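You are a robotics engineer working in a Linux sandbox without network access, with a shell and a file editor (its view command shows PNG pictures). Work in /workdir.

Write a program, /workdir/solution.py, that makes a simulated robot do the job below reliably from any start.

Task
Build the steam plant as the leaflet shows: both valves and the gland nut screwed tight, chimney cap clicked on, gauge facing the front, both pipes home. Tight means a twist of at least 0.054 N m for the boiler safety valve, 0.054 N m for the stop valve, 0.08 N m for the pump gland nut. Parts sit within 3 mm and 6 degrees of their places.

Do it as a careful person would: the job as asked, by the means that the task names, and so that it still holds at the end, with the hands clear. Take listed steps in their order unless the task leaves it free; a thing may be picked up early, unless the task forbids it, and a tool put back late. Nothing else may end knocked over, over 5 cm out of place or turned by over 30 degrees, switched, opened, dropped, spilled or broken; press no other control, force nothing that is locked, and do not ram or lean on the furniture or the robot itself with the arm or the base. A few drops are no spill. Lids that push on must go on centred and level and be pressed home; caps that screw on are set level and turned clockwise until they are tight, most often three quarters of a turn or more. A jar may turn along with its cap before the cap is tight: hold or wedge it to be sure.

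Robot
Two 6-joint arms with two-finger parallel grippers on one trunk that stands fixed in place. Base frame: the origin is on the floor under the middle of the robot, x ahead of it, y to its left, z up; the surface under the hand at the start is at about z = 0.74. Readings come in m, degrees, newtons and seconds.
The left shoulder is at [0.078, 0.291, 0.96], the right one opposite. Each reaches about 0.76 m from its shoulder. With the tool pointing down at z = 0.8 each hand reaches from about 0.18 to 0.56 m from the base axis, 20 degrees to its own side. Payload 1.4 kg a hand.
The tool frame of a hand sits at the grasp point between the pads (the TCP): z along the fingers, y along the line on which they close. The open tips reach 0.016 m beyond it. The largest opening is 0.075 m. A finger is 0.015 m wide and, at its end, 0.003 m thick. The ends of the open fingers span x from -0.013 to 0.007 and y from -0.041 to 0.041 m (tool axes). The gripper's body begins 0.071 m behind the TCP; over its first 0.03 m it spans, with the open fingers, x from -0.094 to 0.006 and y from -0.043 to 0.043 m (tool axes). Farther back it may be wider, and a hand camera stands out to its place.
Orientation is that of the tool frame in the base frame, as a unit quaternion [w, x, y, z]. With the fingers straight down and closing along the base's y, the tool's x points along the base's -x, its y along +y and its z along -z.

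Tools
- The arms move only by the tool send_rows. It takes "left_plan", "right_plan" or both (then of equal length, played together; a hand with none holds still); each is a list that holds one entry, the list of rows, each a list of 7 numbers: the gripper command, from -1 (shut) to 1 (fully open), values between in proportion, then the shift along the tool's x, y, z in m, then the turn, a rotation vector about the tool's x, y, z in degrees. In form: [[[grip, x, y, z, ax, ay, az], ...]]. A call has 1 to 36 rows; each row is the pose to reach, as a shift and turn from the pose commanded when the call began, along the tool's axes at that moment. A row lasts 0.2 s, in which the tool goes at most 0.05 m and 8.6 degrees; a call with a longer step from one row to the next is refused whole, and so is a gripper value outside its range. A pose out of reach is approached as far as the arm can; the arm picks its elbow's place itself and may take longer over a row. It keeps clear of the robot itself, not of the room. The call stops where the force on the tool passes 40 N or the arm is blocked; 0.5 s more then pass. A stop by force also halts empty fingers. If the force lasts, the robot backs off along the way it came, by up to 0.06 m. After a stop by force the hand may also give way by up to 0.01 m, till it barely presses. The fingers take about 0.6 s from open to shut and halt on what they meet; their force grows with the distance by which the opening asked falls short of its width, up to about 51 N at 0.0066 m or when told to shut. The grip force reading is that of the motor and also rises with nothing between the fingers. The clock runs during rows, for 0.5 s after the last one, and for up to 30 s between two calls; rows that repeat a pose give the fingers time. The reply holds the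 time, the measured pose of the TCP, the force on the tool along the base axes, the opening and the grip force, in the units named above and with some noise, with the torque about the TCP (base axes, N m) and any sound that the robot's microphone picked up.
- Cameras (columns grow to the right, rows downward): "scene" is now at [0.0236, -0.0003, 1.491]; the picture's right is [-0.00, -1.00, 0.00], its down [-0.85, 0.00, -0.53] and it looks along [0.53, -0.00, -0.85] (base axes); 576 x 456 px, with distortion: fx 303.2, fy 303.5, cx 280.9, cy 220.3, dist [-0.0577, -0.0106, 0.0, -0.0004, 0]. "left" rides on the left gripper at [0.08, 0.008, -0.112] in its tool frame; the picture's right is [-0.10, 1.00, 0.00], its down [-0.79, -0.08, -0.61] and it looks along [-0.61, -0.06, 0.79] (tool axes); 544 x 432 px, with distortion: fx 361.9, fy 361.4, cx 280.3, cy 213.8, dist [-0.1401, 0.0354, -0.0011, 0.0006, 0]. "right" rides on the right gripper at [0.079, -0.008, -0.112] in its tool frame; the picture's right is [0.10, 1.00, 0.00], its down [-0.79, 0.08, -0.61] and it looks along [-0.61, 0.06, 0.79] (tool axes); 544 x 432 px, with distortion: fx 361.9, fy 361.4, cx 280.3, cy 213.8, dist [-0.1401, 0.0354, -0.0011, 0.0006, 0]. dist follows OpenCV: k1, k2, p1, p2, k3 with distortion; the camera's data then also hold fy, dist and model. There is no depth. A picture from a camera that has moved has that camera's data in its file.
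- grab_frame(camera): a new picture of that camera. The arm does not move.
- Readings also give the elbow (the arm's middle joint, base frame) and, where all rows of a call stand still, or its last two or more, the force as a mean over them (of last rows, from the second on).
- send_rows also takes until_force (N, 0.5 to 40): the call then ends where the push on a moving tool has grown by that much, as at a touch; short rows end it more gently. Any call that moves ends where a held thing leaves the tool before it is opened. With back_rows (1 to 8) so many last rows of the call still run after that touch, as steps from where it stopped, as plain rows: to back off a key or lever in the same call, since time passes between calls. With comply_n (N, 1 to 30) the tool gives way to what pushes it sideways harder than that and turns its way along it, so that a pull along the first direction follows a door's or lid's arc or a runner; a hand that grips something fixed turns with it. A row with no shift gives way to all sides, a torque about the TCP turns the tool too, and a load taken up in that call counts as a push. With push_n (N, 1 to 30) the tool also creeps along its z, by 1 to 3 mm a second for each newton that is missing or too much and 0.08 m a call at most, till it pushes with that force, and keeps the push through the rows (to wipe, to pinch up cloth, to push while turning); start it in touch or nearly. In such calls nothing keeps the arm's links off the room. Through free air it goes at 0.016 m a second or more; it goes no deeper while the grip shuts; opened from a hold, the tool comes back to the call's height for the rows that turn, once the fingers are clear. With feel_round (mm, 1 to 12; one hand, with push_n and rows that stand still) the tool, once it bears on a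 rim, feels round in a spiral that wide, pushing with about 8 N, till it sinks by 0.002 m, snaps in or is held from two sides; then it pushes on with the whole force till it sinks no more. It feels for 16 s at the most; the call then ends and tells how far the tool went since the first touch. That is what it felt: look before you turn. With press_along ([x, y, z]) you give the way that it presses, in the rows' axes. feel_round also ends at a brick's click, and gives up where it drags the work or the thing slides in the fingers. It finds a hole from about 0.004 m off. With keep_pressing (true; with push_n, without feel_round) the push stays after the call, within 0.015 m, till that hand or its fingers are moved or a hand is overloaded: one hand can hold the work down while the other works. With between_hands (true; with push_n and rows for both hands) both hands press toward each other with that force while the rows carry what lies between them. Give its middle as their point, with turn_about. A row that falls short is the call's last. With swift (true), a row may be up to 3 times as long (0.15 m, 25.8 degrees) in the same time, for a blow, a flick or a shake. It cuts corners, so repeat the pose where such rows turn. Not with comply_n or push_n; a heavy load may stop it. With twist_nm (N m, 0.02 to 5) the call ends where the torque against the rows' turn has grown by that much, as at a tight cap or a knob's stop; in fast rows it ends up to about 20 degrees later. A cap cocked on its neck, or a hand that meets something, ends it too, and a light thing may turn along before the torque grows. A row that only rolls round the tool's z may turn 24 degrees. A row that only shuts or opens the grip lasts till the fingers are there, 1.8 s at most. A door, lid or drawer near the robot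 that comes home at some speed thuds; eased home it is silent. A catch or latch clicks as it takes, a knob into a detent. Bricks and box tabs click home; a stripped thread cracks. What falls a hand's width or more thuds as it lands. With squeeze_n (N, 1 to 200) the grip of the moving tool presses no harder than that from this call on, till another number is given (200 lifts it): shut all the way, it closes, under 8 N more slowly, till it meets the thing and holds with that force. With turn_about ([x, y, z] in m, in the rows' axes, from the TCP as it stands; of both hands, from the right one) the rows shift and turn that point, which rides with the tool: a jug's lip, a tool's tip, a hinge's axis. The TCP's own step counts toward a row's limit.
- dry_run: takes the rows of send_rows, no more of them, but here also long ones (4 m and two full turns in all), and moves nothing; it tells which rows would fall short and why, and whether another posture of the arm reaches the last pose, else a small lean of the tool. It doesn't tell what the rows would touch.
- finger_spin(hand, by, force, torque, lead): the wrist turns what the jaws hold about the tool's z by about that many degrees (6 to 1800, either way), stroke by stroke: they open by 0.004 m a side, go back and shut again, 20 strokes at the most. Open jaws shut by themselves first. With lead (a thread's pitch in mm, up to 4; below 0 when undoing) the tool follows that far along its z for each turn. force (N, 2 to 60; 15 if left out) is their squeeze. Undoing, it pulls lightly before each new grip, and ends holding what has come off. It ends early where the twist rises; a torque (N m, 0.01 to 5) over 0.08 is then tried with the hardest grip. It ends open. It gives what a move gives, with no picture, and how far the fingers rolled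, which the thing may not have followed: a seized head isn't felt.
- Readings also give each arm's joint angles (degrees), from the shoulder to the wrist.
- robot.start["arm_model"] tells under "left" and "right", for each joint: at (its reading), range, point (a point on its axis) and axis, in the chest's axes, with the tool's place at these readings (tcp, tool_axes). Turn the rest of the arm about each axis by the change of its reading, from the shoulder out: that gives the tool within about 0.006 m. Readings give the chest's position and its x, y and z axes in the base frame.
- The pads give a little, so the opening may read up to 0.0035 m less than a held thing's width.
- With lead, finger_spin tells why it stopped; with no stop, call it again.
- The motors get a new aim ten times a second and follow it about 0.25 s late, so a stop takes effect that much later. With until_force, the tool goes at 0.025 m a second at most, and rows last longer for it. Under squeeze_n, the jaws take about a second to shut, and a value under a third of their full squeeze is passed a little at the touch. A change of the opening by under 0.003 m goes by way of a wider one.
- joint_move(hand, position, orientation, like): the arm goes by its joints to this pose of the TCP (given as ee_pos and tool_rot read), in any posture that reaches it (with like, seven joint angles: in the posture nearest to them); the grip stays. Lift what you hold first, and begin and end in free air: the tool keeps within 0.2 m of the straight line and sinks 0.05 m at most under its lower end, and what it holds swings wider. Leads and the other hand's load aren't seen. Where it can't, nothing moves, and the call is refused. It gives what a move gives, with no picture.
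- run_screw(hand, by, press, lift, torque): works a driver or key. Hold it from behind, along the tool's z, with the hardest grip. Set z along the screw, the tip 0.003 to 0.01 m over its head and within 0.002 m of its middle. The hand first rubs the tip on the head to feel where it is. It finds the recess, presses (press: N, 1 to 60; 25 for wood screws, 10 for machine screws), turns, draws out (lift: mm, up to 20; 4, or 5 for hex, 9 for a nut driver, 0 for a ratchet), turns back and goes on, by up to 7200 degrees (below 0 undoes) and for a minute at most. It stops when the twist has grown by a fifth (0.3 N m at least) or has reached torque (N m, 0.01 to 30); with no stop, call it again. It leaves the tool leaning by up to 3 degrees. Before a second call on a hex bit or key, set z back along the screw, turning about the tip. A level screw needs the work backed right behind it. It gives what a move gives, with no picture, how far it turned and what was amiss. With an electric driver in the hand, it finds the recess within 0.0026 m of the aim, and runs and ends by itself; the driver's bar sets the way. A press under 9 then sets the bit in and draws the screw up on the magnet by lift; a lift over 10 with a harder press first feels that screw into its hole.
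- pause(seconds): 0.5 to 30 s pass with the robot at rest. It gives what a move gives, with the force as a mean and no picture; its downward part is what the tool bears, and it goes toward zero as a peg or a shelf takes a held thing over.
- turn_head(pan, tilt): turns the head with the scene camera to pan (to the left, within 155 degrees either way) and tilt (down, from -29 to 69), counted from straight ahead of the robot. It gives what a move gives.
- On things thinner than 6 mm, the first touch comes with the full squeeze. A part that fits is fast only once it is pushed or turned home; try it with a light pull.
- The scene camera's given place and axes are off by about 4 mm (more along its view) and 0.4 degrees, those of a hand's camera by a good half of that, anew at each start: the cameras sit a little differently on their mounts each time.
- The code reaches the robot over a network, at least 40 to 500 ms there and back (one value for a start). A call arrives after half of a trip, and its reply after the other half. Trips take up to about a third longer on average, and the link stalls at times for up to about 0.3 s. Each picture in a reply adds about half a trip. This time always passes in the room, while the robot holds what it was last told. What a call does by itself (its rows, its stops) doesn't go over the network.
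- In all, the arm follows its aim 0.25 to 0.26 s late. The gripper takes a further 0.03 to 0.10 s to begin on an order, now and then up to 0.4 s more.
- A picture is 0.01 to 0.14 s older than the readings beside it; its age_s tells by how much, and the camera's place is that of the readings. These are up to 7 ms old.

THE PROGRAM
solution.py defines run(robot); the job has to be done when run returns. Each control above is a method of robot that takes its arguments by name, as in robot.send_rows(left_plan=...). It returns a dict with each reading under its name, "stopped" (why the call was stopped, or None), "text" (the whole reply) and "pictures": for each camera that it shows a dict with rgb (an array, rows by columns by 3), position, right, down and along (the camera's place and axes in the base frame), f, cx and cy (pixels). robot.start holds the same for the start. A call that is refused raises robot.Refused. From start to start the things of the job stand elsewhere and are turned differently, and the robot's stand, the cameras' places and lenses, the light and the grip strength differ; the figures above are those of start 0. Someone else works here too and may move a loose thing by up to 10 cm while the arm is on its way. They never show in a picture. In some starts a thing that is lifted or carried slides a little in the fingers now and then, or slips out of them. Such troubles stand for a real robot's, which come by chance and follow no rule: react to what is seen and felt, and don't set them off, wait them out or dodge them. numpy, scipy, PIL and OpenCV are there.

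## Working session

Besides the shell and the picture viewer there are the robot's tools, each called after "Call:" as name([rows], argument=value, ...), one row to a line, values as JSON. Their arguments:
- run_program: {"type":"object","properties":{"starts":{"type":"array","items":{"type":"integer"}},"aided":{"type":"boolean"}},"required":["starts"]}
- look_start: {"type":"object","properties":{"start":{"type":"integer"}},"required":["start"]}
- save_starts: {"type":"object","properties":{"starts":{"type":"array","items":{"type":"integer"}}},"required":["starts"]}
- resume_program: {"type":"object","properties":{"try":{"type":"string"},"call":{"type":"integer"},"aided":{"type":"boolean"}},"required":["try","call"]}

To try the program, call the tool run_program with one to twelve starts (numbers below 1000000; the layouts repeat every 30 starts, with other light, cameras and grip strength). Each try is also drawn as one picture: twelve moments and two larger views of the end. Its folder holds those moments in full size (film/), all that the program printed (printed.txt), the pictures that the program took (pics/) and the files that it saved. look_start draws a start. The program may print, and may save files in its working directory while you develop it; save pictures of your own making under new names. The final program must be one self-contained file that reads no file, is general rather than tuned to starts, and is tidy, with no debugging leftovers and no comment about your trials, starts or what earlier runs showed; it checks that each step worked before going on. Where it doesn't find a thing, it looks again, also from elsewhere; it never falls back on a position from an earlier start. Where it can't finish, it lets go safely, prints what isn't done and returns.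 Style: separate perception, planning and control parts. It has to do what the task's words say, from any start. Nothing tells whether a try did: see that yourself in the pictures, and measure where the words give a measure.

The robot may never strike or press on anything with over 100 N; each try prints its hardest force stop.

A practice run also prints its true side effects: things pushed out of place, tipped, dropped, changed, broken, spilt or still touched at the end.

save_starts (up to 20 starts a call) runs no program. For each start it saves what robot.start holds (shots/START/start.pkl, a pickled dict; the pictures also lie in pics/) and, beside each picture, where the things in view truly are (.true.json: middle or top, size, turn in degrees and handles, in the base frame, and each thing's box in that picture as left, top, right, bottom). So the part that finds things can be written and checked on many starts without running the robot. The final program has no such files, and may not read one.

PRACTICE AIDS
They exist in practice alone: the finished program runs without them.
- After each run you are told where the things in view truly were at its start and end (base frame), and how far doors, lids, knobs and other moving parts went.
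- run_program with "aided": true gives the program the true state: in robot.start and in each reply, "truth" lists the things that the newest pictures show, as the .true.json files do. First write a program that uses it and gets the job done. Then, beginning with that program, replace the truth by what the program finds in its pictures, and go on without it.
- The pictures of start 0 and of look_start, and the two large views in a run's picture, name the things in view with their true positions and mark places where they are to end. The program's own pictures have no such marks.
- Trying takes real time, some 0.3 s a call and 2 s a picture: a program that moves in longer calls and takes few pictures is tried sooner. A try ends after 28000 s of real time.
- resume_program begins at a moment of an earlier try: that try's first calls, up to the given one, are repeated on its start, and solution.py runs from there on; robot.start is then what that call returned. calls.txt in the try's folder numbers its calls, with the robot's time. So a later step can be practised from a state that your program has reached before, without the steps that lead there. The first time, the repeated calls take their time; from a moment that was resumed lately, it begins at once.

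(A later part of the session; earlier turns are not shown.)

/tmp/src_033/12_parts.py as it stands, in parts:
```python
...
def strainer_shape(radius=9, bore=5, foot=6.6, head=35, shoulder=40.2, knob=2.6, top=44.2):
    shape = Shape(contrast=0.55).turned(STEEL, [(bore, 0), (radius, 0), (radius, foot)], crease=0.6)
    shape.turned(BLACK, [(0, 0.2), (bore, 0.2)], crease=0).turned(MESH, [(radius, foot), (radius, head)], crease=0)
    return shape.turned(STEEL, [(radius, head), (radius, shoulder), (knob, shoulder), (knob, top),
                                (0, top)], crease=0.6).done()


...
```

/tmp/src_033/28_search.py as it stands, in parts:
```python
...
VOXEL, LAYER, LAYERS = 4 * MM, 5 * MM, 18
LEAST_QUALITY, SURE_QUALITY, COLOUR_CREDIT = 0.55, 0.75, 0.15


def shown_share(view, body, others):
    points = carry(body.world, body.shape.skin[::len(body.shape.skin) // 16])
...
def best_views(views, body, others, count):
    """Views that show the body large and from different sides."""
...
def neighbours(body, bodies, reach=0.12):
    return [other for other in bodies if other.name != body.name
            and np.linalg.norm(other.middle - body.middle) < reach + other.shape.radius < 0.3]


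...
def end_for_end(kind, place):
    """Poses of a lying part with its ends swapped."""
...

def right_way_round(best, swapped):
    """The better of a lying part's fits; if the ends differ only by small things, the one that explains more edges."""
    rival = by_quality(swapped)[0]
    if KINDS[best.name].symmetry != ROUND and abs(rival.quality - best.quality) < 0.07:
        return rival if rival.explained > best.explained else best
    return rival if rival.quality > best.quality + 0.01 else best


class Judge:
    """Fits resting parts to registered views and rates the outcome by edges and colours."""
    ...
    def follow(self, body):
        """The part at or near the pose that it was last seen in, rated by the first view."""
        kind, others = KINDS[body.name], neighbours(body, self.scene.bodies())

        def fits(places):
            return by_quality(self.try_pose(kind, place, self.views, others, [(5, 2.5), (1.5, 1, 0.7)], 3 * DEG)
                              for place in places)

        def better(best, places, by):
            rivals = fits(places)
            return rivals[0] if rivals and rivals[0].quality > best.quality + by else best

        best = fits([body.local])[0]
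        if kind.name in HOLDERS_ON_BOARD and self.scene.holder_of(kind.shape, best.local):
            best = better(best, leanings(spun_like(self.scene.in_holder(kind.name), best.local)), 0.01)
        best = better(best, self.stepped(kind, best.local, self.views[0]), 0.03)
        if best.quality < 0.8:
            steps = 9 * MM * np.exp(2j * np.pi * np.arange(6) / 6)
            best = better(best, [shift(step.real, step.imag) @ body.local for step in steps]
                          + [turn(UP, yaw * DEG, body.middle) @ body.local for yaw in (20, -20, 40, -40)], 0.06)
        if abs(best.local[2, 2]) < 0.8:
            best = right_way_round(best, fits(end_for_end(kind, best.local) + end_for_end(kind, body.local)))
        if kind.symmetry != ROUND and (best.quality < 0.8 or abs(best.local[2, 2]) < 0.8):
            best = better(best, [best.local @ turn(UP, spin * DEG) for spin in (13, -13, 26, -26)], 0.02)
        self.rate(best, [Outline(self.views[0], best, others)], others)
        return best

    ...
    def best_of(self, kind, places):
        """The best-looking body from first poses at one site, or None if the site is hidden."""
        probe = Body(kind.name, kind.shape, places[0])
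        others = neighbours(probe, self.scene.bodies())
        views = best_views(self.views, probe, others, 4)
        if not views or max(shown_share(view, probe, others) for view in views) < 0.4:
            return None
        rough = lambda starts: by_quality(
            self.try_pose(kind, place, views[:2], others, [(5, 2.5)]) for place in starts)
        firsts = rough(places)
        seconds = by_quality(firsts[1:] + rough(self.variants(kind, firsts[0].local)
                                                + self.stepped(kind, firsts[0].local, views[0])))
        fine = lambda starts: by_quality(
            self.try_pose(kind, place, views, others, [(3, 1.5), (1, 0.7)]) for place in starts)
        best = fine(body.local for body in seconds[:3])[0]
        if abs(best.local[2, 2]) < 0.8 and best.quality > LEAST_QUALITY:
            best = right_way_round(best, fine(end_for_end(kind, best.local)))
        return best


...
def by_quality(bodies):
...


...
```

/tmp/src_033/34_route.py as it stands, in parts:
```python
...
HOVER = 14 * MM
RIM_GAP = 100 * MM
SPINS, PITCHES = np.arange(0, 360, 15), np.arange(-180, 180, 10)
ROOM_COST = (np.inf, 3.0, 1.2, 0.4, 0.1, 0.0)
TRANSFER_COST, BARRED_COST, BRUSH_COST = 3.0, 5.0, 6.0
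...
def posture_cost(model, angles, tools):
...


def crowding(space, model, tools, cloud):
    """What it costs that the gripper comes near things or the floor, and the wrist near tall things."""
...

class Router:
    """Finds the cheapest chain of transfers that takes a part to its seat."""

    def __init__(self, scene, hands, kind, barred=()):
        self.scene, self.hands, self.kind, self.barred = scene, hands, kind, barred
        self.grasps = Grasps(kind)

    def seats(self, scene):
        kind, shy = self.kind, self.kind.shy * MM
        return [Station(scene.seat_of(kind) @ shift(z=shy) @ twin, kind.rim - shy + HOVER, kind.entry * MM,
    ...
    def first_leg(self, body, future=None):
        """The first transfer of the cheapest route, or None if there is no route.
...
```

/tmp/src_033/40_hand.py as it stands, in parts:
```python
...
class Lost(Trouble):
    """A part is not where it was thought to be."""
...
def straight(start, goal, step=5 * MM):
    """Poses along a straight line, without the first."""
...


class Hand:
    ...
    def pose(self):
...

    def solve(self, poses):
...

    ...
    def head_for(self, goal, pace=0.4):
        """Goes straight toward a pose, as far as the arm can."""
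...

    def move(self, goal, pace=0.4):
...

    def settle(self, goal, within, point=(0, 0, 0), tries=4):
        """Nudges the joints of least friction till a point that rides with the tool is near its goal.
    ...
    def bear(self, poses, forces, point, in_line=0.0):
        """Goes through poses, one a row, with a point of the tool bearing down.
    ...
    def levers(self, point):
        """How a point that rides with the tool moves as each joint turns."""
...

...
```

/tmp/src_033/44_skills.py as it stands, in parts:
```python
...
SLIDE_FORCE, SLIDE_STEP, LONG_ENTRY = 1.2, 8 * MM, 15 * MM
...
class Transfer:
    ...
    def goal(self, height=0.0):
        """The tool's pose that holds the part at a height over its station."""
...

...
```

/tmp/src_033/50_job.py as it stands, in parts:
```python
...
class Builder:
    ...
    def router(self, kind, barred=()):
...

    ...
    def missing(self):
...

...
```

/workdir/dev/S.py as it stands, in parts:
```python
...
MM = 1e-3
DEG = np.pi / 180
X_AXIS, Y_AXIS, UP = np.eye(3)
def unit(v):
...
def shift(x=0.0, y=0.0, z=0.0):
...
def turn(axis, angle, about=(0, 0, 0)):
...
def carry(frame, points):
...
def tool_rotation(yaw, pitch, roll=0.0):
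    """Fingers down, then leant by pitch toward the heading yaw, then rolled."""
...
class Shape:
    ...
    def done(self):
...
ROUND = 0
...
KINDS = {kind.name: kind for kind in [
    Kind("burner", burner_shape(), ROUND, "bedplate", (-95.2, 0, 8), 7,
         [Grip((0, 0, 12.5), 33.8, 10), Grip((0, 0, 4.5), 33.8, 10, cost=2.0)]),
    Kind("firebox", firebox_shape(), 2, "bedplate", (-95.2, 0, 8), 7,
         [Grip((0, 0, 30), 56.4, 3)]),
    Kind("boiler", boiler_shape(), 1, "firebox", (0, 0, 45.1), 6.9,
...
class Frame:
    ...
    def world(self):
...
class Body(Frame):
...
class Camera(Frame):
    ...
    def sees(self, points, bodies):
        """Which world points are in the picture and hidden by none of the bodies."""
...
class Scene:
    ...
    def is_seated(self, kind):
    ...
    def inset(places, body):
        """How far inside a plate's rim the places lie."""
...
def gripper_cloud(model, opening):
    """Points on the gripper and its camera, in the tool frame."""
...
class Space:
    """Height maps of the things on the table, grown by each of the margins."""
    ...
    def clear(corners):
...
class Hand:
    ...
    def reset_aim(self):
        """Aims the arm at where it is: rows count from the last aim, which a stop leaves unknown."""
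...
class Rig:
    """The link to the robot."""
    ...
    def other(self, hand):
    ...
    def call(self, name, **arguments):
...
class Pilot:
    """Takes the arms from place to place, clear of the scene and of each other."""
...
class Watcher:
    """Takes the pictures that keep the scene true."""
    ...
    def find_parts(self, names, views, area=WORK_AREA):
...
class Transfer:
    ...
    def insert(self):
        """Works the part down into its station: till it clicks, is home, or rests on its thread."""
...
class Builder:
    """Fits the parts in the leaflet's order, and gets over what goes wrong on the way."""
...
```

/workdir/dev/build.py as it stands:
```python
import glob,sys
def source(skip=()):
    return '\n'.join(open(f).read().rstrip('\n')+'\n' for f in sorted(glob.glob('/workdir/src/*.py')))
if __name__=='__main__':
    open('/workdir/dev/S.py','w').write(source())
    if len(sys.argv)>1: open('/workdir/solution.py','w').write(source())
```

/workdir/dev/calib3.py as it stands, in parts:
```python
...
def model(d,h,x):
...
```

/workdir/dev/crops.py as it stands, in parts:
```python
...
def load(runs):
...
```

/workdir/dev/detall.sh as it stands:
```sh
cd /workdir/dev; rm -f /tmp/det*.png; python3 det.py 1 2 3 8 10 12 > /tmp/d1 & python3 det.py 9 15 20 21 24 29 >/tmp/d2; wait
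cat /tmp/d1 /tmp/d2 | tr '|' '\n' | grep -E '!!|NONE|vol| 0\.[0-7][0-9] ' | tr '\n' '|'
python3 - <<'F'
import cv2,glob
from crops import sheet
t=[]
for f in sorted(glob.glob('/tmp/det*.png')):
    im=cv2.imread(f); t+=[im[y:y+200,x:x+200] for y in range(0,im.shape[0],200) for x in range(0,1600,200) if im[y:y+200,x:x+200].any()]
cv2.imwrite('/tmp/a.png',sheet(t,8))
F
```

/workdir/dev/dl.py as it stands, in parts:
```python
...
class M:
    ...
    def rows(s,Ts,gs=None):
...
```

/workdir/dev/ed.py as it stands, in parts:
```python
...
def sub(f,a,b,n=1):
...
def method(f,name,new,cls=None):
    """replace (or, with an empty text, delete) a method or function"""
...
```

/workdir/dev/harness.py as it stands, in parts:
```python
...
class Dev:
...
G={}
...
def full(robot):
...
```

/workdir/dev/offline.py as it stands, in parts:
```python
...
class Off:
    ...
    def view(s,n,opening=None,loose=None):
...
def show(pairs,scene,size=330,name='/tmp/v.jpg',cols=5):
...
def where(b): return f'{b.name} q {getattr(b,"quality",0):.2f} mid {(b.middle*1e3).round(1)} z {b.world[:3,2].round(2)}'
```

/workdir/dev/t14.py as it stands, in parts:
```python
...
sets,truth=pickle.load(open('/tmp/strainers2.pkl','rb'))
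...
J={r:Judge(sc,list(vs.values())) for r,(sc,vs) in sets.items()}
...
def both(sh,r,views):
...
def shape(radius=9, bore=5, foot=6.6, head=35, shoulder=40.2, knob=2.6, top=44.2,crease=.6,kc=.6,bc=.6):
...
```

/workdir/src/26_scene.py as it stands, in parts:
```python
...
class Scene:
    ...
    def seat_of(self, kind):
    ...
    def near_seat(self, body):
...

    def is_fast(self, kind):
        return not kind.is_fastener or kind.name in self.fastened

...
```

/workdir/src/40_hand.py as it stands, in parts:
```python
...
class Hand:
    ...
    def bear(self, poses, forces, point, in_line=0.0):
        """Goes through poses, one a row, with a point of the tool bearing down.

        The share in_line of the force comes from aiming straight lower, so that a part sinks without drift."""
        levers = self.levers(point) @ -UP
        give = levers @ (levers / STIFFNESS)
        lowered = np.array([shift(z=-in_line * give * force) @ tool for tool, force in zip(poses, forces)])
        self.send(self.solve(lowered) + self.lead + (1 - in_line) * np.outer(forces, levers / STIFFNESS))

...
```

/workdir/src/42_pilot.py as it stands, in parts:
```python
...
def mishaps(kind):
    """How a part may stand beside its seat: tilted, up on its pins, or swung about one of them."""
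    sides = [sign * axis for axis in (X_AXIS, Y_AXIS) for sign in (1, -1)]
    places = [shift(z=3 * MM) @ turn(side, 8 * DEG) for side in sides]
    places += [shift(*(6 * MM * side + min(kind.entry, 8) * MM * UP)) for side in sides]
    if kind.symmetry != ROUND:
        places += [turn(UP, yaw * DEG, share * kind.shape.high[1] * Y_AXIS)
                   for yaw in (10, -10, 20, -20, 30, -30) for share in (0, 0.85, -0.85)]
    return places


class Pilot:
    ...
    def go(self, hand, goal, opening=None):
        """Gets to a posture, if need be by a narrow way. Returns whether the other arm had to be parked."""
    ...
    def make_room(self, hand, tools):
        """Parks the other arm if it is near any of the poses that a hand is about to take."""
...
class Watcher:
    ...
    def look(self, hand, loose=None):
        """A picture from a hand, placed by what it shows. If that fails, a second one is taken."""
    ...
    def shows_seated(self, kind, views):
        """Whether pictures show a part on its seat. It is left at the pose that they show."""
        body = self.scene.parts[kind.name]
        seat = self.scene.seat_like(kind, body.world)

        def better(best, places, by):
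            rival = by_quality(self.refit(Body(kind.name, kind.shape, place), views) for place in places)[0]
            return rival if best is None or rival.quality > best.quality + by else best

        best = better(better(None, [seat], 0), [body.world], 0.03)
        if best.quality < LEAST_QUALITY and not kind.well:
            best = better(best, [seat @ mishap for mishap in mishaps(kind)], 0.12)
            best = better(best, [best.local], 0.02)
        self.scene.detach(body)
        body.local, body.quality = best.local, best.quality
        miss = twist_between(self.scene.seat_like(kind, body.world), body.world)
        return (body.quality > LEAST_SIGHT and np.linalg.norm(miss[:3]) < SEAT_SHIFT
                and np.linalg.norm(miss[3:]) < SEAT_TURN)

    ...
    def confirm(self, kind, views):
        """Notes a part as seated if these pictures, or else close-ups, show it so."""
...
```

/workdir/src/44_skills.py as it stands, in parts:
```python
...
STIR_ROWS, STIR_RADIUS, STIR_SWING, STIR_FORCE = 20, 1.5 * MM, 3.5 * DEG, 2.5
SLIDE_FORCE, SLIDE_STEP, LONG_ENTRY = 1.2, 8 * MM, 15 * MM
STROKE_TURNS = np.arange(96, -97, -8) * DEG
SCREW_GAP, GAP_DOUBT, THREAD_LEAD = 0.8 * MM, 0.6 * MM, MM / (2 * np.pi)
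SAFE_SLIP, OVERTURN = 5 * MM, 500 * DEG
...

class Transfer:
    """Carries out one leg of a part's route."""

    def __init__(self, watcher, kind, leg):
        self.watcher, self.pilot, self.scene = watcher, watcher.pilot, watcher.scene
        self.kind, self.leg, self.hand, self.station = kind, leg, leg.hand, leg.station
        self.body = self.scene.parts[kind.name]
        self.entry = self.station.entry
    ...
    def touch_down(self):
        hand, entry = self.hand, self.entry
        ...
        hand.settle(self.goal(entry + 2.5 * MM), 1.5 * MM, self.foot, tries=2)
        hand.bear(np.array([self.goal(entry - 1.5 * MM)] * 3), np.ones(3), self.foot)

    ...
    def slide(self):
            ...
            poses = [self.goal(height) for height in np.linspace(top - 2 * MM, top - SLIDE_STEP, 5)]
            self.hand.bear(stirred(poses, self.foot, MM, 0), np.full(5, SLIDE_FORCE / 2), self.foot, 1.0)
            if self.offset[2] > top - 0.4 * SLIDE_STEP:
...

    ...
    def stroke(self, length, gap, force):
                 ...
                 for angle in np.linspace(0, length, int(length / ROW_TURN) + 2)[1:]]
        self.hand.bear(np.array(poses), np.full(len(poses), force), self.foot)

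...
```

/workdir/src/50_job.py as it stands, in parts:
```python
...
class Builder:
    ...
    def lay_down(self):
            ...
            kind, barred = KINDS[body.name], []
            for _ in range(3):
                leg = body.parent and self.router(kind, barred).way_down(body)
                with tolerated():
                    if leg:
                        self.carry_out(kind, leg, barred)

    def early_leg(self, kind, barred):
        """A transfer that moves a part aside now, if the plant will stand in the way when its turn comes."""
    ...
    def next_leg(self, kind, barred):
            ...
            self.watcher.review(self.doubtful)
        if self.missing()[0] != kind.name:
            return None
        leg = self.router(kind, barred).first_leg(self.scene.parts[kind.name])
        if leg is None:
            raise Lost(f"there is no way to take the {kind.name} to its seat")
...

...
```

View /tmp/v.jpg

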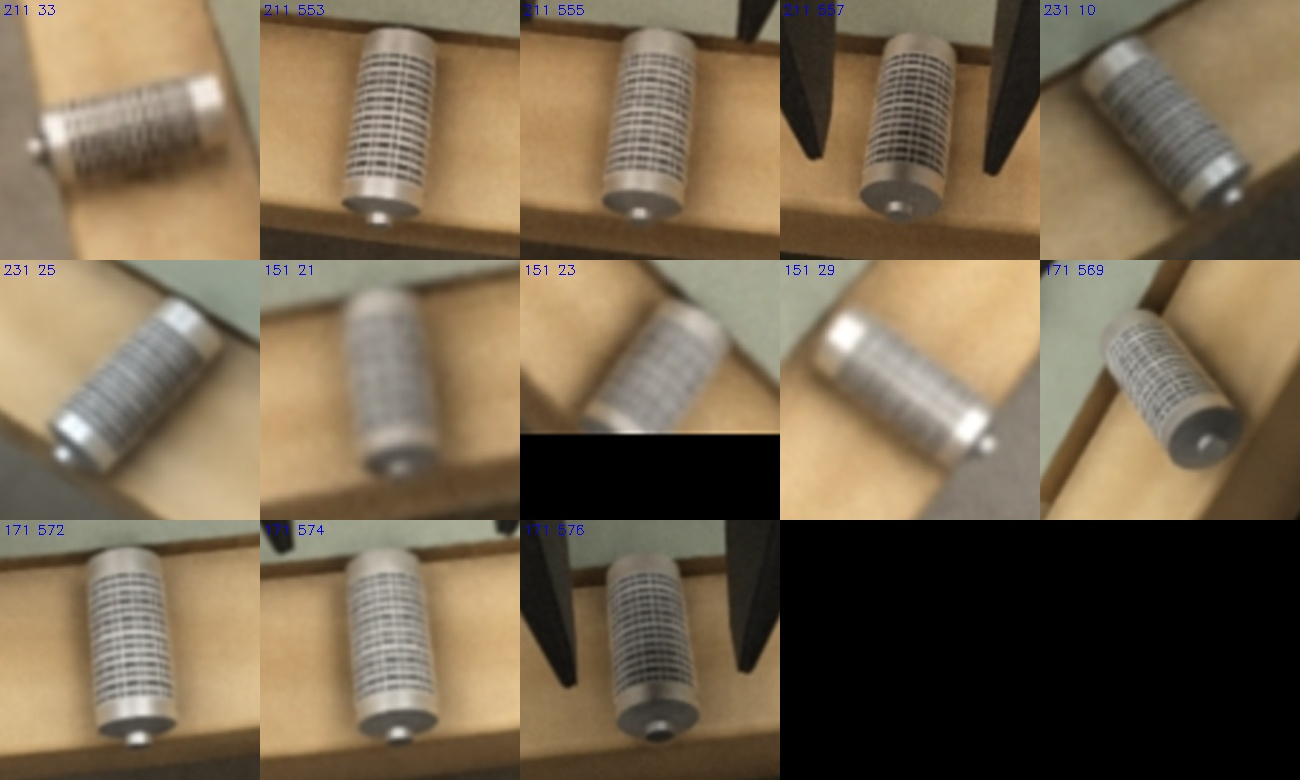

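```bash
cd /workdir; python3 - <<'E'
import sys; sys.path.insert(0,'dev')
from ed import *
sub('12_parts.py','(radius, foot)], crease=0.6)','(radius, foot)], crease=0.8)')
sub('12_parts.py','''                                (0, top)], crease=0.6).done()''','''                                (0, top)], crease=0.8).done()''')
sub('28_search.py','LEAST_QUALITY, SURE_QUALITY, COLOUR_CREDIT = 0.55, 0.75, 0.15\n','''LEAST_QUALITY, SURE_QUALITY, COLOUR_CREDIT = 0.55, 0.75, 0.15
# A mirroring head can pass for the dark bore in the foot, so a foot that faces the cameras must win by this much.
FOOT_PROOF = {"strainer": 0.06}
''')
method('28_search.py','right_way_round','''
def right_way_round(best, swapped, views):
    """The better of a lying part's fits; if the ends differ only by small things, the one that explains more edges."""
    rival = by_quality(swapped)[0]
    if KINDS[best.name].symmetry != ROUND and abs(rival.quality - best.quality) < 0.07:
        return rival if rival.explained > best.explained else best
    facing = np.mean([np.clip(3 * unit(rival.middle - view.world[:3, 3]) @ rival.world[:3, 2], -1, 1) for view in views])
    return rival if rival.quality > best.quality + 0.01 + FOOT_PROOF.get(best.name, 0) * facing else best
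''')
sub('28_search.py','''            best = right_way_round(best, fits(end_for_end(kind, best.local) + end_for_end(kind, body.local)))
''','''            swapped = fits(end_for_end(kind, best.local) + end_for_end(kind, body.local))
            best = right_way_round(best, swapped, self.views)
''')
sub('28_search.py','fine(end_for_end(kind, best.local)))','fine(end_for_end(kind, best.local)), views)')
E
python3 dev/build.py; awk 'length>120{print FILENAME": "FNR}' src/*.py
cat > dev/t16.py <<'E'
from t14 import *
K=KINDS['strainer']
for r,(sc,vs) in sets.items():
    sc.parts['strainer'].shape=K.shape; b=sc.parts['strainer']; out=r[-3:]
    for n,v in vs.items():
        rest=[x for x in vs.values() if x is not v and np.linalg.norm(x.world[:3,3]-b.middle)>.25]
        early=best_views(rest,b,[],2) if rest else []
        res=''
        for views in [v],[v,*early]:
            j=Judge.__new__(Judge); j.scene,j.views,j.evidence=sc,views,J[r].evidence
            for start in b.local,end_for_end(K,b.local)[0]:
                f=j.follow(Body('strainer',K.shape,start)); res+='+' if f.world[0,2]*truth[r]>0 else 'X'
        out+=f' {n}({np.linalg.norm(v.world[:3,3]-b.middle)*100:.0f}cm):{res} {f.quality:.2f}'
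    print(out,flush=True)
E
cd dev; ./py t16.py
```

```text
src/28_search.py: 84
208 43(24cm):XX++ 0.58 47(39cm):+X++ 0.65 50(28cm):XX++ 0.69 52(27cm):X+++ 0.63 57(22cm):++++ 0.61 59(24cm):XX++ 0.57 61(19cm):++++ 0.59
118 40(25cm):XXXX 0.56 44(32cm):++XX 0.85 47(28cm):XXXX 0.94 50(21cm):XX++ 0.67 55(22cm):X+++ 0.68
148 40(25cm):++++ 0.64 44(31cm):++++ 0.92 47(28cm):++++ 0.92 50(20cm):++++ 0.67
151 21(39cm):++++ 0.91 23(39cm):++++ 1.02 29(37cm):++++ 0.84
171 569(26cm):++++ 0.83 572(22cm):++++ 0.89 574(24cm):++++ 0.89 576(18cm):++++ 0.92
211 21(39cm):++++ 0.94 23(39cm):++++ 1.00 29(37cm):+X++ 0.87 33(44cm):XX++ 0.73 553(22cm):++++ 0.91 555(23cm):++++ 0.88 557(18cm):++++ 0.94
238 12(42cm):XXXX 0.83 14(42cm):XXXX 0.75 45(17cm):++++ 0.75
231 10(43cm):++++ 1.00 25(43cm):++++ 0.97
```

```bash
cd /workdir; python3 - <<'E'
import sys; sys.path.insert(0,'dev')
from ed import *
sub('28_search.py','''< reach + other.shape.radius < 0.3]''','''< reach + other.shape.radius]''')
sub('28_search.py','''    facing = np.mean([np.clip(3 * unit(rival.middle - view.world[:3, 3]) @ rival.world[:3, 2], -1, 1) for view in views])
''','''    sights = unit([rival.middle - view.world[:3, 3] for view in views])
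    facing = np.clip(3 * sights @ rival.world[:3, 2], -1, 1).mean()
''')
E
python3 dev/build.py; grep -n "neighbours(" src/*.py; cd dev; ./py t16.py
```

```text
src/28_search.py:29:def neighbours(body, bodies, reach=0.12):
src/28_search.py:135:        kind, others = KINDS[body.name], neighbours(body, self.scene.bodies())
src/28_search.py:188:        others = neighbours(probe, self.scene.bodies())
src/28_search.py:290:        views, found = best_views(self.views, probe, neighbours(probe, self.scene.bodies()), 4), []
src/42_pilot.py:217:        earlier = earlier and best_views(earlier, body, neighbours(body, self.scene.bodies()), 2)
208 43(24cm):++++ 0.72 47(39cm):++++ 0.80 50(28cm):XX++ 0.72 52(27cm):++++ 0.76 57(22cm):++++ 0.72 59(24cm):++++ 0.71 61(19cm):++++ 0.66
118 40(25cm):++XX 0.70 44(32cm):++XX 0.86 47(28cm):XXXX 0.94 50(21cm):++++ 0.86 55(22cm):++++ 0.82
148 40(25cm):++++ 0.80 44(31cm):++++ 0.90 47(28cm):++++ 0.91 50(20cm):++++ 0.80
151 21(39cm):++++ 0.91 23(39cm):++++ 1.02 29(37cm):++++ 0.84
171 569(26cm):++++ 0.83 572(22cm):++++ 0.89 574(24cm):++++ 0.89 576(18cm):++++ 0.92
211 21(39cm):++++ 0.94 23(39cm):++++ 1.00 29(37cm):+X++ 0.87 33(44cm):XX++ 0.73 553(22cm):++++ 0.91 555(23cm):++++ 0.88 557(18cm):++++ 0.94
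238 12(42cm):XXXX 0.83 14(42cm):++XX 0.77 45(17cm):++++ 0.89
231 10(43cm):++++ 1.00 25(43cm):++++ 0.97
```

```bash
cd /workdir/dev; cat > t17.py <<'E'
from t14 import *
K=KINDS['strainer']; rows=[]
for r,(sc,vs) in sets.items():
    for n,v in vs.items():
        g,w=both(K.shape,r,[v]); s=unit(g.middle-v.world[:3,3]); c=s@g.world[:3,2]
        foot=g if c>0 else w; other=w if c>0 else g
        ring=carry(foot.world,np.array([(x,y,-1) for x in (-3,0,3) for y in (-3,0,3)])*MM)
        rows.append((c>0,abs(c),v.sees(ring,[sc.board]).mean(),foot.quality-other.quality,np.linalg.norm(g.middle-v.world[:3,3]),r[-3:],n))
for t in sorted(rows): print('BORE' if t[0] else 'knob',' '.join(f'{x:+.2f}' for x in t[1:5]),*t[5:])
E
./py t17.py
```

```text
knob +0.04 +1.00 -0.06 +0.37 151 29
knob +0.04 +1.00 +0.04 +0.44 211 33
knob +0.05 +1.00 +0.02 +0.37 211 29
knob +0.17 +1.00 -0.04 +0.43 231 25
knob +0.23 +1.00 +0.02 +0.43 231 10
knob +0.31 +1.00 +0.01 +0.22 211 553
knob +0.32 +1.00 -0.01 +0.22 171 572
knob +0.39 +0.00 -0.01 +0.39 151 23
knob +0.40 +0.00 +0.01 +0.39 211 23
knob +0.42 +1.00 -0.02 +0.23 211 555
knob +0.42 +1.00 +0.01 +0.23 171 574
knob +0.44 +1.00 -0.02 +0.39 211 21
knob +0.45 +1.00 -0.03 +0.39 151 21
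knob +0.54 +1.00 -0.06 +0.18 211 557
knob +0.55 +1.00 -0.00 +0.18 171 576
knob +0.70 +1.00 -0.05 +0.26 171 569
BORE +0.04 +1.00 +0.06 +0.31 148 44
BORE +0.06 +1.00 +0.06 +0.31 118 44
BORE +0.28 +1.00 +0.03 +0.27 208 50
BORE +0.29 +1.00 +0.11 +0.28 148 47
BORE +0.31 +1.00 -0.01 +0.28 118 47
BORE +0.63 +0.89 +0.03 +0.42 238 12
BORE +0.68 +0.89 +0.07 +0.42 238 14
BORE +0.75 +0.67 +0.12 +0.39 208 47
BORE +0.82 +0.78 +0.16 +0.27 208 52
BORE +0.85 +0.89 +0.18 +0.22 118 55
BORE +0.85 +0.67 +0.16 +0.22 208 57
BORE +0.88 +0.67 +0.17 +0.20 148 50
BORE +0.88 +0.78 +0.19 +0.20 118 50
BORE +0.88 +0.67 +0.13 +0.25 148 40
BORE +0.89 +0.67 +0.17 +0.24 208 43
BORE +0.89 +0.78 +0.13 +0.24 118 40
BORE +0.90 +0.67 +0.17 +0.25 208 59
BORE +0.92 +0.67 +0.22 +0.17 238 45
BORE +0.93 +0.67 +0.19 +0.19 208 61
```

```bash
cd /workdir; python3 - <<'E'
import sys; sys.path.insert(0,'dev')
from ed import *
sub('28_search.py','''    sights = unit([rival.middle - view.world[:3, 3] for view in views])
    facing = np.clip(3 * sights @ rival.world[:3, 2], -1, 1).mean()
''','''    facing = np.mean([unit(rival.middle - view.world[:3, 3]) @ rival.world[:3, 2] for view in views])
''')
sub('28_search.py','FOOT_PROOF = {"strainer": 0.06}','FOOT_PROOF = {"strainer": 0.05}')

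# a part that hangs askew in its well
sub('42_pilot.py','''    """How a part may stand beside its seat: tilted, up on its pins, or swung about one of them."""
''','''    """How a part may stand beside its seat: tilted, up on its pins, or swung about one; in a well, hung askew."""
    if kind.well:
        hung = shift(z=5.5 * MM) @ turn(Y_AXIS, 19 * DEG, 4 * MM * UP)
        return [turn(UP, yaw * DEG) @ hung for yaw in range(0, 360, 30)]
''')
sub('42_pilot.py','if best.quality < LEAST_QUALITY and not kind.well:','if best.quality < LEAST_QUALITY:')
sub('34_route.py','''class Router:
''','''def plan_nudge(space, hands, places):
    """The hand, and its tool's poses, that best take the shut fingertips through places; or None."""
    rots = [tool_rotation(spin * DEG, pitch * DEG) for spin in SPINS for pitch in range(-30, 31, 10)]
    tools = np.array([[pose(rot, place - rot @ FINGERTIPS) for rot in rots] for place in places])
    costs = np.array([sum(posture_cost(hand.model, hand.model.solve(row), row) / len(places)
                          + crowding(space, hand.model, row, gripper_cloud(hand.model, 0)) for row in tools)
                      for hand in hands]) + 10 * (1 + tools[0, :, 2, 2])
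    hand, best = np.unravel_index(costs.argmin(), costs.shape)
    return (hands[hand], tools[:, best]) if np.isfinite(costs.min()) else None


class Router:
''')
sub('34_route.py','RIM_GAP = 100 * MM\n','RIM_GAP = 100 * MM\nFINGERTIPS = np.array([-1, 0, 16.2]) * MM\n')
sub('44_skills.py','''class Transfer:
''','''def nudge(watcher, kind):
    """Rights a part that hangs askew in its well: the shut fingertips bear on its head and draw it to the middle."""
    pilot, scene = watcher.pilot, watcher.scene
    body = scene.parts[kind.name]
    head, home = (carry(place, UP * kind.shape.high[2]) for place in (body.world, scene.seat_of(kind)))
    middle = np.r_[(home + 0.2 * (home - head))[:2], head[2]]
    plan = plan_nudge(Space(scene, [body]), pilot.rig.hands, [head + 0.05 * UP, head, middle, middle + 0.05 * UP])
    if plan is None:
        raise Lost(f"there is no way to right the {kind.name}")
    hand, (above, touching, drawn, clear) = plan
    pilot.make_room(hand, plan[1])
    pilot.go(hand, hand.model.solve(above), 0)
    watcher.look(hand)
    try:
        hand.move(shift(z=8 * MM) @ touching)
        hand.settle(shift(z=5 * MM) @ touching, MM, FINGERTIPS)
        hand.bear(np.array([touching] * 3 + [*straight(touching, drawn, 1.5 * MM), drawn, drawn]),
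                  NUDGE_FORCE, FINGERTIPS)
    finally:
        hand.head_for(clear)
    watcher.confirm(kind, [])


class Transfer:
''')
sub('44_skills.py','SLIDE_FORCE, SLIDE_STEP, LONG_ENTRY = 1.2, 8 * MM, 15 * MM\n','SLIDE_FORCE, SLIDE_STEP, LONG_ENTRY = 1.2, 8 * MM, 15 * MM\nNUDGE_FORCE = 1.2\n')
sub('40_hand.py','''        levers = self.levers(point) @ -UP
''','''        levers, forces = self.levers(point) @ -UP, np.broadcast_to(forces, len(poses))
''')
sub('44_skills.py','''hand.bear(np.array([self.goal(entry - 1.5 * MM)] * 3), np.ones(3), self.foot)''','''hand.bear(np.array([self.goal(entry - 1.5 * MM)] * 3), 1.0, self.foot)''')
sub('44_skills.py','''np.full(5, SLIDE_FORCE / 2), self.foot''','''SLIDE_FORCE / 2, self.foot''')
sub('44_skills.py','''np.full(len(poses), force), self.foot)''','''force, self.foot)''')
sub('50_job.py','''        if self.missing()[0] != kind.name:
            return None
        leg = self.router(kind, barred).first_leg(self.scene.parts[kind.name])
''','''        for _ in range(3):
            if self.missing()[0] == kind.name and self.scene.is_askew(self.scene.parts[kind.name]):
                nudge(self.watcher, kind)
        if self.missing()[0] != kind.name:
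            return None
        leg = self.router(kind, barred).first_leg(self.scene.parts[kind.name])
''')
sub('26_scene.py','''    def is_fast(self, kind):
''','''    def is_askew(self, body):
        """Whether a part leans on the pin in its well."""
        kind = KINDS[body.name]
        return (kind.well > 0 and body.parent is None and self.near_seat(body) and 0.85 < body.world[2, 2] < 0.995
                and (body.world - self.seat_of(kind))[2, 3] < kind.entry * MM)

    def is_fast(self, kind):
''')
E
python3 dev/build.py; awk 'length>120{print FILENAME": "FNR}' src/*.py; sed -n 18,60p src/16_kinds.py; cat dev/stub.txt; cat dev/harness.py 2>/dev/null | head -70; ls dev
```

```text
    spins: tuple = None
    axis: tuple = (0, 0, 1)
    cost: float = 0.0
    front: float = -2.0


@dataclass
class Kind:
    """A part: it sits on its base at seat, and is engaged over the last entry mm of its way down.

    It is pressed home with so many newtons, or screwed down by thread mm to a twist in N m. In a
    well that many mm deep the jaws let go shy mm above the seat, and open by only play mm."""
    name: str
    shape: Shape
    symmetry: int
    base: str
    seat: tuple
    entry: float
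    grips: list
    stands: bool = True
    press: float = 5.0
    clicks: bool = False
    thread: float = 0.0
    twist: float = 0.0
    well: float = 0.0
    shy: float = 0.0
    play: float = 6.0

    @property
    def seat_pose(self):
        return pose(at=np.array(self.seat) * MM)

    @property
    def rim(self):
        """The height over the seat from which the part is free to move aside."""
        return max(self.entry, self.well) * MM

    @property
    def is_fastener(self):
        return self.clicks or self.thread > 0

    @property
    def twins(self):
import sys; sys.path.insert(0,'/workdir/dev')
from harness import *
run=full
"""dev harness: logging, checkpoints, annotated crops"""
import re,os,sys,time,pickle,glob,traceback
os.environ['OPENBLAS_NUM_THREADS']='1'
from viz import *
import S
TN={v.replace('_',' ').replace('nut','gland nut'):k for k,v in NAMES.items()}
class Dev:
    def __init__(s,robot,n=0):
        s._r=robot; s.start=robot.start; s.Refused=robot.Refused; s.n=n; s.truth={}; s.f=open('log.txt','w'); s.T=None; s.ims=[]; s.t0=time.time(); s.sim=0; s.wait=0; s.pics=0
        os.makedirs('m',exist_ok=True); s._up(robot.start); G['dev']=s
    def _up(s,r):
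        for t in r.get('truth',[]): s.truth[t['name']]=t
    def log(s,*a): print(re.sub(' +',' ',' '.join(map(str,(f'[{s.n}]',*a,G.pop('looks',''))))).replace('[ ','[').replace(' ]',']'),file=s.f,flush=True)
    def __getattr__(s,name):
        if name.startswith('_'): raise AttributeError(name)
        def f(**k):
            t=time.time(); r=getattr(s._r,name)(**k); s.wait+=time.time()-t; s._up(r); s.n+=1; s.sim=r.get('t',s.sim); s.pics+=name=='grab_frame'
            if name!='grab_frame':
                extra=[l for l in r['text'].split('\n') if not l.startswith(('stops so far','t:','left_','right_','chest','head pan','left joints','right joints'))]
                if extra: s.log('TEXT',extra)
            return r
        return f
    def stats(s): return f'calls {s.n} pics {s.pics} sim {s.sim:.0f}s real {time.time()-s.t0:.0f}s waiting {s.wait:.0f}s cpu {time.process_time():.0f}s'
    def checkpoint(s,B,**k):
        r,v=B.rig.robot,B.watcher.sights; B.rig.robot=None; B.watcher.sights={}; pickle.dump((B,k),open(f'm/ck{s.n}.pkl','wb')); B.rig.robot=r; B.watcher.sights=v
    def flush(s,tag):
        if s.ims: cv2.imwrite(f'm/{tag}.jpg',sheet(s.ims,min(6,len(s.ims)))); s.ims=[]
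G={}
def resume(robot,folder,n):
    B,k=pickle.load(open(f'/workdir/runs/{folder}/m/ck{n}.pkl','rb')); B.rig.robot=Dev(robot,n); G.update(k); G['scene']=B.scene; return B
def log(*a): G['dev'].log(*a)
def crop_view(v,body,extra=(),label='',size=260):
    sc=G['scene']; outs=[Outline(v,b,sc.bodies(),spacing=3) for b in (body,*extra)]
    G['dev'].ims.append(draw(v,outs,body.middle,body.shape.radius*1.2+.012,size,label=f"{G['dev'].n} {label}"))
def wrap_method(cls,name,after=None,before=None):
    old=getattr(cls,name)
    def f(self,*a,**k):
        if before: before(self,*a,**k)
        try: r=old(self,*a,**k)
        except Trouble as e:
            log('TROUBLE in',name,e); raise
        if after: after(self,r,*a,**k)
        return r
    setattr(cls,name,f)
_read=Hand.read
def read(h,reply):
    h.force=np.array(reply.get(h.side+'_mean force',reply[h.side+'_contact_force'])); h.torque=np.array(reply[h.side+'_torque']); _read(h,reply)
Hand.read=read
def state(h):
    T=G.get('T'); o=f'{h.side[0]} gap {h.opening*1e3:.1f} F{h.force.round(0)} '
    if T is not None and T.hand is h:
        if h.load:
            g=T.target; w=h.load.world
            o+=f' off{((w-g)[:3,3]*1e3).round(1)} rot{(rotation_vector(w[:3,:3]@g[:3,:3].T)/DEG).round(1)}'
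        else: o+=f' tcp-part{((h.pose-T.respin(T.body.world,h.pose@inverse(T.leg.pick))@T.leg.pick)[:3,3]*1e3).round(1)}'
    return o
wrap_method(Hand,'send',lambda h,r,aims,*a,**k: log(len(aims),state(h)))
wrap_method(Hand,'reset_aim',before=lambda h: log('NOTE reset',sys._getframe(2).f_code.co_name,((h.aim-h.lead-h.angles)/DEG).round(0)))
def _t(T,r,*a,**k):
    G['T']=T; G['scene']=T.scene; z=(T.station.place@T.leg.put)[:3,2]; y=(T.body.world@T.leg.pick)[:3,2]
    log('=== LEG',T.kind.name,T.hand.side,'final' if T.station.final else T.station.place[:3,3],f'pick {np.arccos(-y[2])/DEG:.0f}@{heading(y)/DEG:.0f} put {np.arccos(-z[2])/DEG:.0f}@{heading(z)/DEG:.0f} width {T.leg.width*1e3:.0f}')
wrap_method(Transfer,'__init__',_t)
_look=Watcher.look
def look(self,hand,*a):
    G['scene']=self.scene; p=hand.pose.copy(); v=_look(self,hand,*a); G.setdefault('views',[]).append(v); del G['views'][:-4]
    G['looks']=G.get('looks','')+(f" {hand.side[0]}{((hand.pose-p)[:3,3]*1e3).round(1)}" if abs(hand.pose-p).max()>0 else ' UNREGISTERED'); return v
Watcher.look=look
_sight=Watcher.sight
def sight(self,hand,body,*a,**k):
    p=body.middle
S.py
__pycache__
build.py
calib.py
calib2.py
calib3.py
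calib4.py
cover.py
crops.py
det.py
detall.sh
dl.py
drops.py
ed.py
fing.pkl
fing.py
fing2.py
fing3.py
harness.py
inject.txt
kin.py
label.py
leads.py
lg.sh
lq.sh
lying.json
lying.py
mc.py
mc2.py
mkscenes.py
offline.py
pb.sh
pic.py
plot.py
py
raw.py
rec.py
reg.py
reg2.py
replay.py
resurvey.py
routes.py
row.py
seats.py
show.py
stack.py
steps.py
steps2.py
stretch.py
strokes.py
stub.txt
t1.py
t10.py
t11.py
t12.py
t13.py
t14.py
t15.py
t16.py
t17.py
t2.py
t3.py
t4.py
t5.py
t6.py
t7.py
t7b.py
t8.py
t9.py
t94.py
t98.py
t_find.py
tab.py
top.py
tq.py
tune.py
views.py
viz.py
why.py
```

```bash
cd /workdir/dev; ./py t16.py
```

```text
208 43(24cm):++++ 0.72 47(39cm):++++ 0.80 50(28cm):++++ 0.72 52(27cm):++++ 0.76 57(22cm):++++ 0.72 59(24cm):++++ 0.71 61(19cm):++++ 0.66
118 40(25cm):++X+ 0.82 44(32cm):++XX 0.86 47(28cm):XXXX 0.94 50(21cm):++++ 0.86 55(22cm):++++ 0.82
148 40(25cm):++++ 0.80 44(31cm):++++ 0.90 47(28cm):++++ 0.91 50(20cm):++++ 0.80
151 21(39cm):++++ 0.91 23(39cm):++++ 1.02 29(37cm):++++ 0.84
171 569(26cm):++++ 0.83 572(22cm):++++ 0.89 574(24cm):++++ 0.89 576(18cm):++++ 0.92
211 21(39cm):++++ 0.94 23(39cm):++++ 1.00 29(37cm):XX++ 0.87 33(44cm):XX++ 0.73 553(22cm):++++ 0.91 555(23cm):++++ 0.88 557(18cm):++++ 0.94
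238 12(42cm):XX++ 0.87 14(42cm):++++ 0.85 45(17cm):++++ 0.89
231 10(43cm):X+++ 1.00 25(43cm):++++ 0.97
```

```bash
cd /workdir; sed -n 70,140p dev/harness.py; cat > solution.py <<'E'
import sys; sys.path.insert(0,'/workdir/dev')
from harness import *
from types import SimpleNamespace as NS
def run(robot):
    sc,ms,vs=pickle.load(open('/tmp/215.pkl','rb'))
    for n,b in sc.parts.items(): b.shape=KINDS[n].shape
    rig=Rig(NS(start=pickle.load(open('/workdir/shots/215/start.pkl','rb')))); rig.robot=Dev(robot,641)
    G['scene']=sc
    for h,(m,a) in zip(rig.hands,ms): h.model=m
    rig.call('pause',seconds=.5)
    for h in rig.hands: h.reset_aim()
    B=Builder.__new__(Builder); B.rig,B.scene=rig,sc; B.pilot=Pilot(rig,sc); B.watcher=Watcher(B.pilot); B.fitted,B.doubtful=set(),[]
    K=KINDS['strainer']; b=sc.parts['strainer']; b.local=sc.seat_of(K)
    def say(t): print(t,rig.robot.n,sc.is_seated(K),sc.is_askew(b),f'{b.quality:.2f}',((b.world-sc.seat_of(K))[:3,3]*1e3).round(1),b.world[:3,2].round(2))
    B.watcher.confirm(K,[]); say('first')
    for i in range(3):
        if sc.is_askew(b): nudge(B.watcher,K); say('nudged')
E
```

```text
    p=body.middle
    try: return _sight(self,hand,body,*a,**k)
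    finally: log('sight',body.name,f'q {body.quality:.2f} moved',((body.middle-p)*1e3).round(1)); crop_view(G['views'][-1],body,label=f'sight {body.quality:.2f}')
Watcher.sight=sight
_measure=Watcher.measure
def measure(self,hand,observer,base=None,*a,**k):
    b=hand.load; p=b.local.copy(); pb=base.world.copy() if base else None; vs=_measure(self,hand,observer,base,*a,**k); d=b.local@inverse(p)
    log('measure',b.name,f'q {b.quality:.2f} in hand',(d[:3,3]*1e3).round(1),(rotation_vector(d[:3,:3])/DEG).round(1),'base',(twist_between(pb,base.world)*np.repeat([1e3,1/DEG],3)).round(1) if base else '',[round(Outline(v,base,self.scene.bodies()).support(),2) for v in vs] if base else '',state(hand),truth(b.name))
    for v in vs: crop_view(v,b,[base] if base else [],f'{b.quality:.2f}')
    return vs
Watcher.measure=measure
_fih=Watcher.find_in_hand
def find_in_hand(self,body,views,slack):
    p=body.local.copy(); _fih(self,body,views,slack); q=edge_support(Outline(v,body,self.scene.bodies()) for v in views)
    if (q<.6 or abs(p-body.local)[:3,3].max()>.004) and G.setdefault('nd',0)<12:
        G['nd']+=1; keep=[v.learn for v in views]
        for v in views: v.learn=None; v.forget()
        pickle.dump((self.scene,body,views,slack,p),open(f"m/hand{G['dev'].n}.pkl",'wb'))
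        for v,l in zip(views,keep): v.learn=l
Watcher.find_in_hand=find_in_hand
def truth(name):
    t=G['dev'].truth.get(TN[name]); return t and f"TRUE {t['centre']} yaw {t['yaw']} tilt {t.get('tilt')} z {t['foot_top_z']}"
START=int(os.getcwd().split('start')[-1]) if '_start' in os.getcwd() else None
_seated=Watcher.shows_seated
def shows_seated(self,kind,views):
    r=_seated(self,kind,views); b=self.scene.parts[kind.name]; base=self.scene.base_of(kind)
    log('CONFIRM',kind.name,r,f'q {b.quality:.2f} base q',[round(Outline(v,base,self.scene.bodies()).support(),2) for v in views],(twist_between(self.scene.seat_like(kind,b.world),b.world)*np.repeat([1e3,1/DEG],3)).round(1),truth(kind.name))
    for v in views: crop_view(v,b,[],f'confirm {b.quality:.2f}')
    return r
Watcher.shows_seated=shows_seated
_run=Transfer.run
def t_run(T):
    if G.get('B'): G['dev'].checkpoint(G['B'],T=T)
    try: _run(T)
    except Trouble as e: log('TROUBLE',e,truth(T.kind.name)); raise
    finally: G['dev'].flush(f"{G['dev'].n}_{T.kind.name.replace(' ','_')}"); log('END',G['dev'].stats())
Transfer.run=t_run
def _stroke(T,r,length,gap,force):
    h=T.hand; log(f'stroke {length/DEG:.0f} gap {gap*1e3:.2f} torque',h.torque,'lag',((h.aim-h.lead-h.angles)/DEG).round(2))
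wrap_method(Transfer,'stroke',_stroke)
_send=Hand.send
def send(h,aims,*a,**k):
    q,aim=h.angles,h.aim
    try: return _send(h,aims,*a,**k)
    finally: G.setdefault('raw',[]).append((G['dev'].n,h.side,sys._getframe(1).f_code.co_name,bool(h.load),q,aim,h.lead.copy(),h.aim,h.angles,h.force,h.torque))
Hand.send=send
wrap_method(Watcher,'find_again',lambda W,r,k: log('FOUND',k.name,W.scene.parts[k.name].middle*1e3,f'q {W.scene.parts[k.name].quality:.2f}',truth(k.name)))
def guarded(f):
    def run(robot):
        try: f(robot)
        except Exception: log(traceback.format_exc()); print(traceback.format_exc()[-600:])
        G['dev'].flush('last'); print(G['dev'].stats())
    return run

S.print=lambda *a: log('NOTE',*a)
def full(robot):
    D=Dev(robot); B=None
    try:
        B=Builder(Rig(D)); G['scene']=B.scene; G['B']=B
        with tolerated(): B.build()
        missing=B.finish()
    except Exception: log(traceback.format_exc()); print(traceback.format_exc()[-400:]); missing='CRASH'
    D.flush('last'); D.checkpoint(B); pickle.dump(G.get('raw'),open('raw.pkl','wb')); log('NOTE failed',missing,D.stats()); print('failed',missing,D.stats())
wrap_method(Watcher,'review',lambda W,r,*a: log('NOTE review',[n for n in G['B'].fitted if not W.scene.is_seated(KINDS[n])]))
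wrap_method(Hand,'grip',before=lambda h,o,*a: sys._getframe(2).f_code.co_name=='drive' and log('NOTE late jaws'))
def _stock(W,r):
    if W.surveys==1: pickle.dump((W.scene,[h.model for h in W.rig.hands]),open(f'/tmp/scene{START%30}.pkl','wb'))
    log('NOTE found',{n:round(b.quality,2) for n,b in W.scene.parts.items() if b.quality<.75 and not b.parent},'missing',[n for n in KINDS if n not in W.scene.parts])
wrap_method(Watcher,'take_stock',_stock)
# fault injection (practice only): {start: {part: share of the carry}} in /workdir/dev/inject.txt
TODO=eval(open('/workdir/dev/inject.txt').read()).get(START,{})
```

Call:
resume_program(try="035_start215", call=641)

```text
start 215: the program ran to its end; ended at 1070 s after 19 calls; force stops 0; side effects: none; picture: runs/038_start215/film.png
truly, at the start (base frame, m): gas burner middle [0.373, -0.068, 0.754], turned 130.0 degrees; firebox middle [0.454, 0.358, 0.772], turned 7.0 degrees; upright boiler middle [0.679, 0.297, 0.799], turned 66.0 degrees; tall chimney middle [0.64, 0.17, 0.786], turned -95.0 degrees; small boiler gauge middle [0.435, 0.035, 0.779], turned -90.0 degrees; feed pump middle [0.527, -0.411, 0.782], turned 124.0 degrees; pump ram middle [0.6, -0.403, 0.783], turned -173.0 degrees; copper feed tank middle [0.517, -0.251, 0.78], turned 64.0 degrees; water strainer middle [0.418, -0.3, 0.771], turned 59.0 degrees; feed tank lid middle [0.38, -0.397, 0.76], turned 55.0 degrees; wide copper pipe middle [0.435, -0.045, 0.782], turned -90.0 degrees; narrow copper pipe middle [0.435, -0.14, 0.776], turned -90.0 degrees; boiler safety valve middle [0.505, 0.17, 0.767], turned -90.0 degrees; stop valve middle [0.589, 0.152, 0.763], turned -25.0 degrees; copper chimney cap middle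 [0.421, 0.088, 0.757], turned 19.0 degrees; pump gland nut middle [0.43, -0.225, 0.757], turned -90.0 degrees
truly, at the end (base frame, m): firebox middle [0.569, 0.065, 0.783], turned -91.0 degrees; upright boiler middle [0.569, 0.056, 0.852], turned -91.0 degrees; tall chimney middle [0.569, 0.065, 0.927], turned -105.0 degrees; small boiler gauge middle [0.532, 0.066, 0.897], turned -90.0 degrees; feed pump middle [0.57, -0.041, 0.793], turned 90.0 degrees; copper feed tank middle [0.569, -0.121, 0.788], turned -90.0 degrees; water strainer middle [0.569, -0.128, 0.783], turned 56.0 degrees; feed tank lid middle [0.377, -0.399, 0.759], turned 57.0 degrees; wide copper pipe middle [0.435, -0.045, 0.782], turned -90.0 degrees; narrow copper pipe middle [0.435, -0.14, 0.776], turned -90.0 degrees; boiler safety valve middle [0.569, 0.084, 0.909], turned -70.0 degrees; stop valve middle [0.569, 0.045, 0.908], turned -26.0 degrees; copper chimney cap middle [0.569, 0.065, 0.964], turned 18.0 degrees; pump gland nut middle [0.43, -0.225, 0.757], turned -90.0 degrees; plant bedplate middle [0.57, -0.03, 0.756], turned -90.0 degrees; steam plant board middle [0.535, -0.03, 0.757], turned -90.0 degrees
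first 648 False True 0.76 [-1.5  0.   5.8] [0.32 0.11 0.94]
nudged 660 True False 0.74 [0. 0. 0.] [-0.  0.  1.]
```

```bash
cd /workdir; python3 dev/build.py x; time bash dev/detall.sh; echo; cat /tmp/d1 /tmp/d2 | tr '|' '\n' | awk '{for(i=1;i<=NF;i++) if($i ~ /^[01]\.[0-9][0-9]$/){s+=$i;n++;break}} END{print n, s/n}'
```

```text
1 vol 3.9 |2 vol 4.3 |3 vol 3.9 |8 vol 4.7 | ram 0.86 1.2s !!e2.5 t82/85 y0 | gauge 1.00 1.5s !!e2.1 t82/71 y0 |10 vol 4.7 |12 vol 4.8 |9 vol 3.9 |15 vol 4.3 |20 vol 3.8 |21 vol 4.6 | tank 0.79 5.3s !!e4.8 t1/0 y-0 | safety valve 0.89 1.1s !!e2.3 t12/0 y0|24 vol 4.4 | ram 0.77 1.5s !!e4.6 t92/85 y0 |29 vol 4.6 |
192 1.06755
real	2m18.677s
user	4m23.448s
sys	0m1.090s
```

```bash
cd /workdir/dev; cat > t18.py <<'E'
from offline import *
import S
for run,name in ('032_start204','ram'),('028_start24','ram'):
  O=Off(run); sc=O.scene
  for mode in 'new','old':
    if mode=='old': S.neighbours=lambda body,bodies,reach=.12:[o for o in NB(body,bodies,reach) if o.name!='board']
    else: NB=S.neighbours=globals().get('NB',S.neighbours)
    sc.parts.clear(); O.watcher.find_parts([name],O.survey); b=sc.parts[name]; print(run,mode,where(b),sc.inset(carry(b.world,np.array([[0,0,0],[0,0,.08]])),sc.board)*1e3)
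  vs=best_views(O.survey,b,[],4); 
show([(v,b,'') for v in vs],sc,300)
E
./py t18.py; python3 -c "
import json
for t in json.load(open('/workdir/shots/24/pics/000_scene.true.json')):
    if 'ram' in t['name']: print(t)" 2>&1 | cut -c1-300
```

```text
032_start204 new ram q 0.86 mid [602.9  34.5 750.9] z [0.38 0.92 0.  ] [ -0.97 -31.27]
032_start204 old ram q 0.70 mid [597.5  37.6 755.2] z [ 0.54  0.83 -0.14] [ 11.42 -31.81]
028_start24 new ram q 0.85 mid [598.5  33.7 751.1] z [0.35 0.94 0.01] [ -3.3  -31.02]
028_start24 old ram q 0.70 mid [592.9  36.7 754.2] z [ 0.52  0.85 -0.11] [  9.64 -31.69]
Traceback (most recent call last):
  File "<string>", line 4, in <module>
    if 'ram' in t['name']: print(t)
                ~^^^^^^^^
TypeError: string indices must be integers, not 'str'
```

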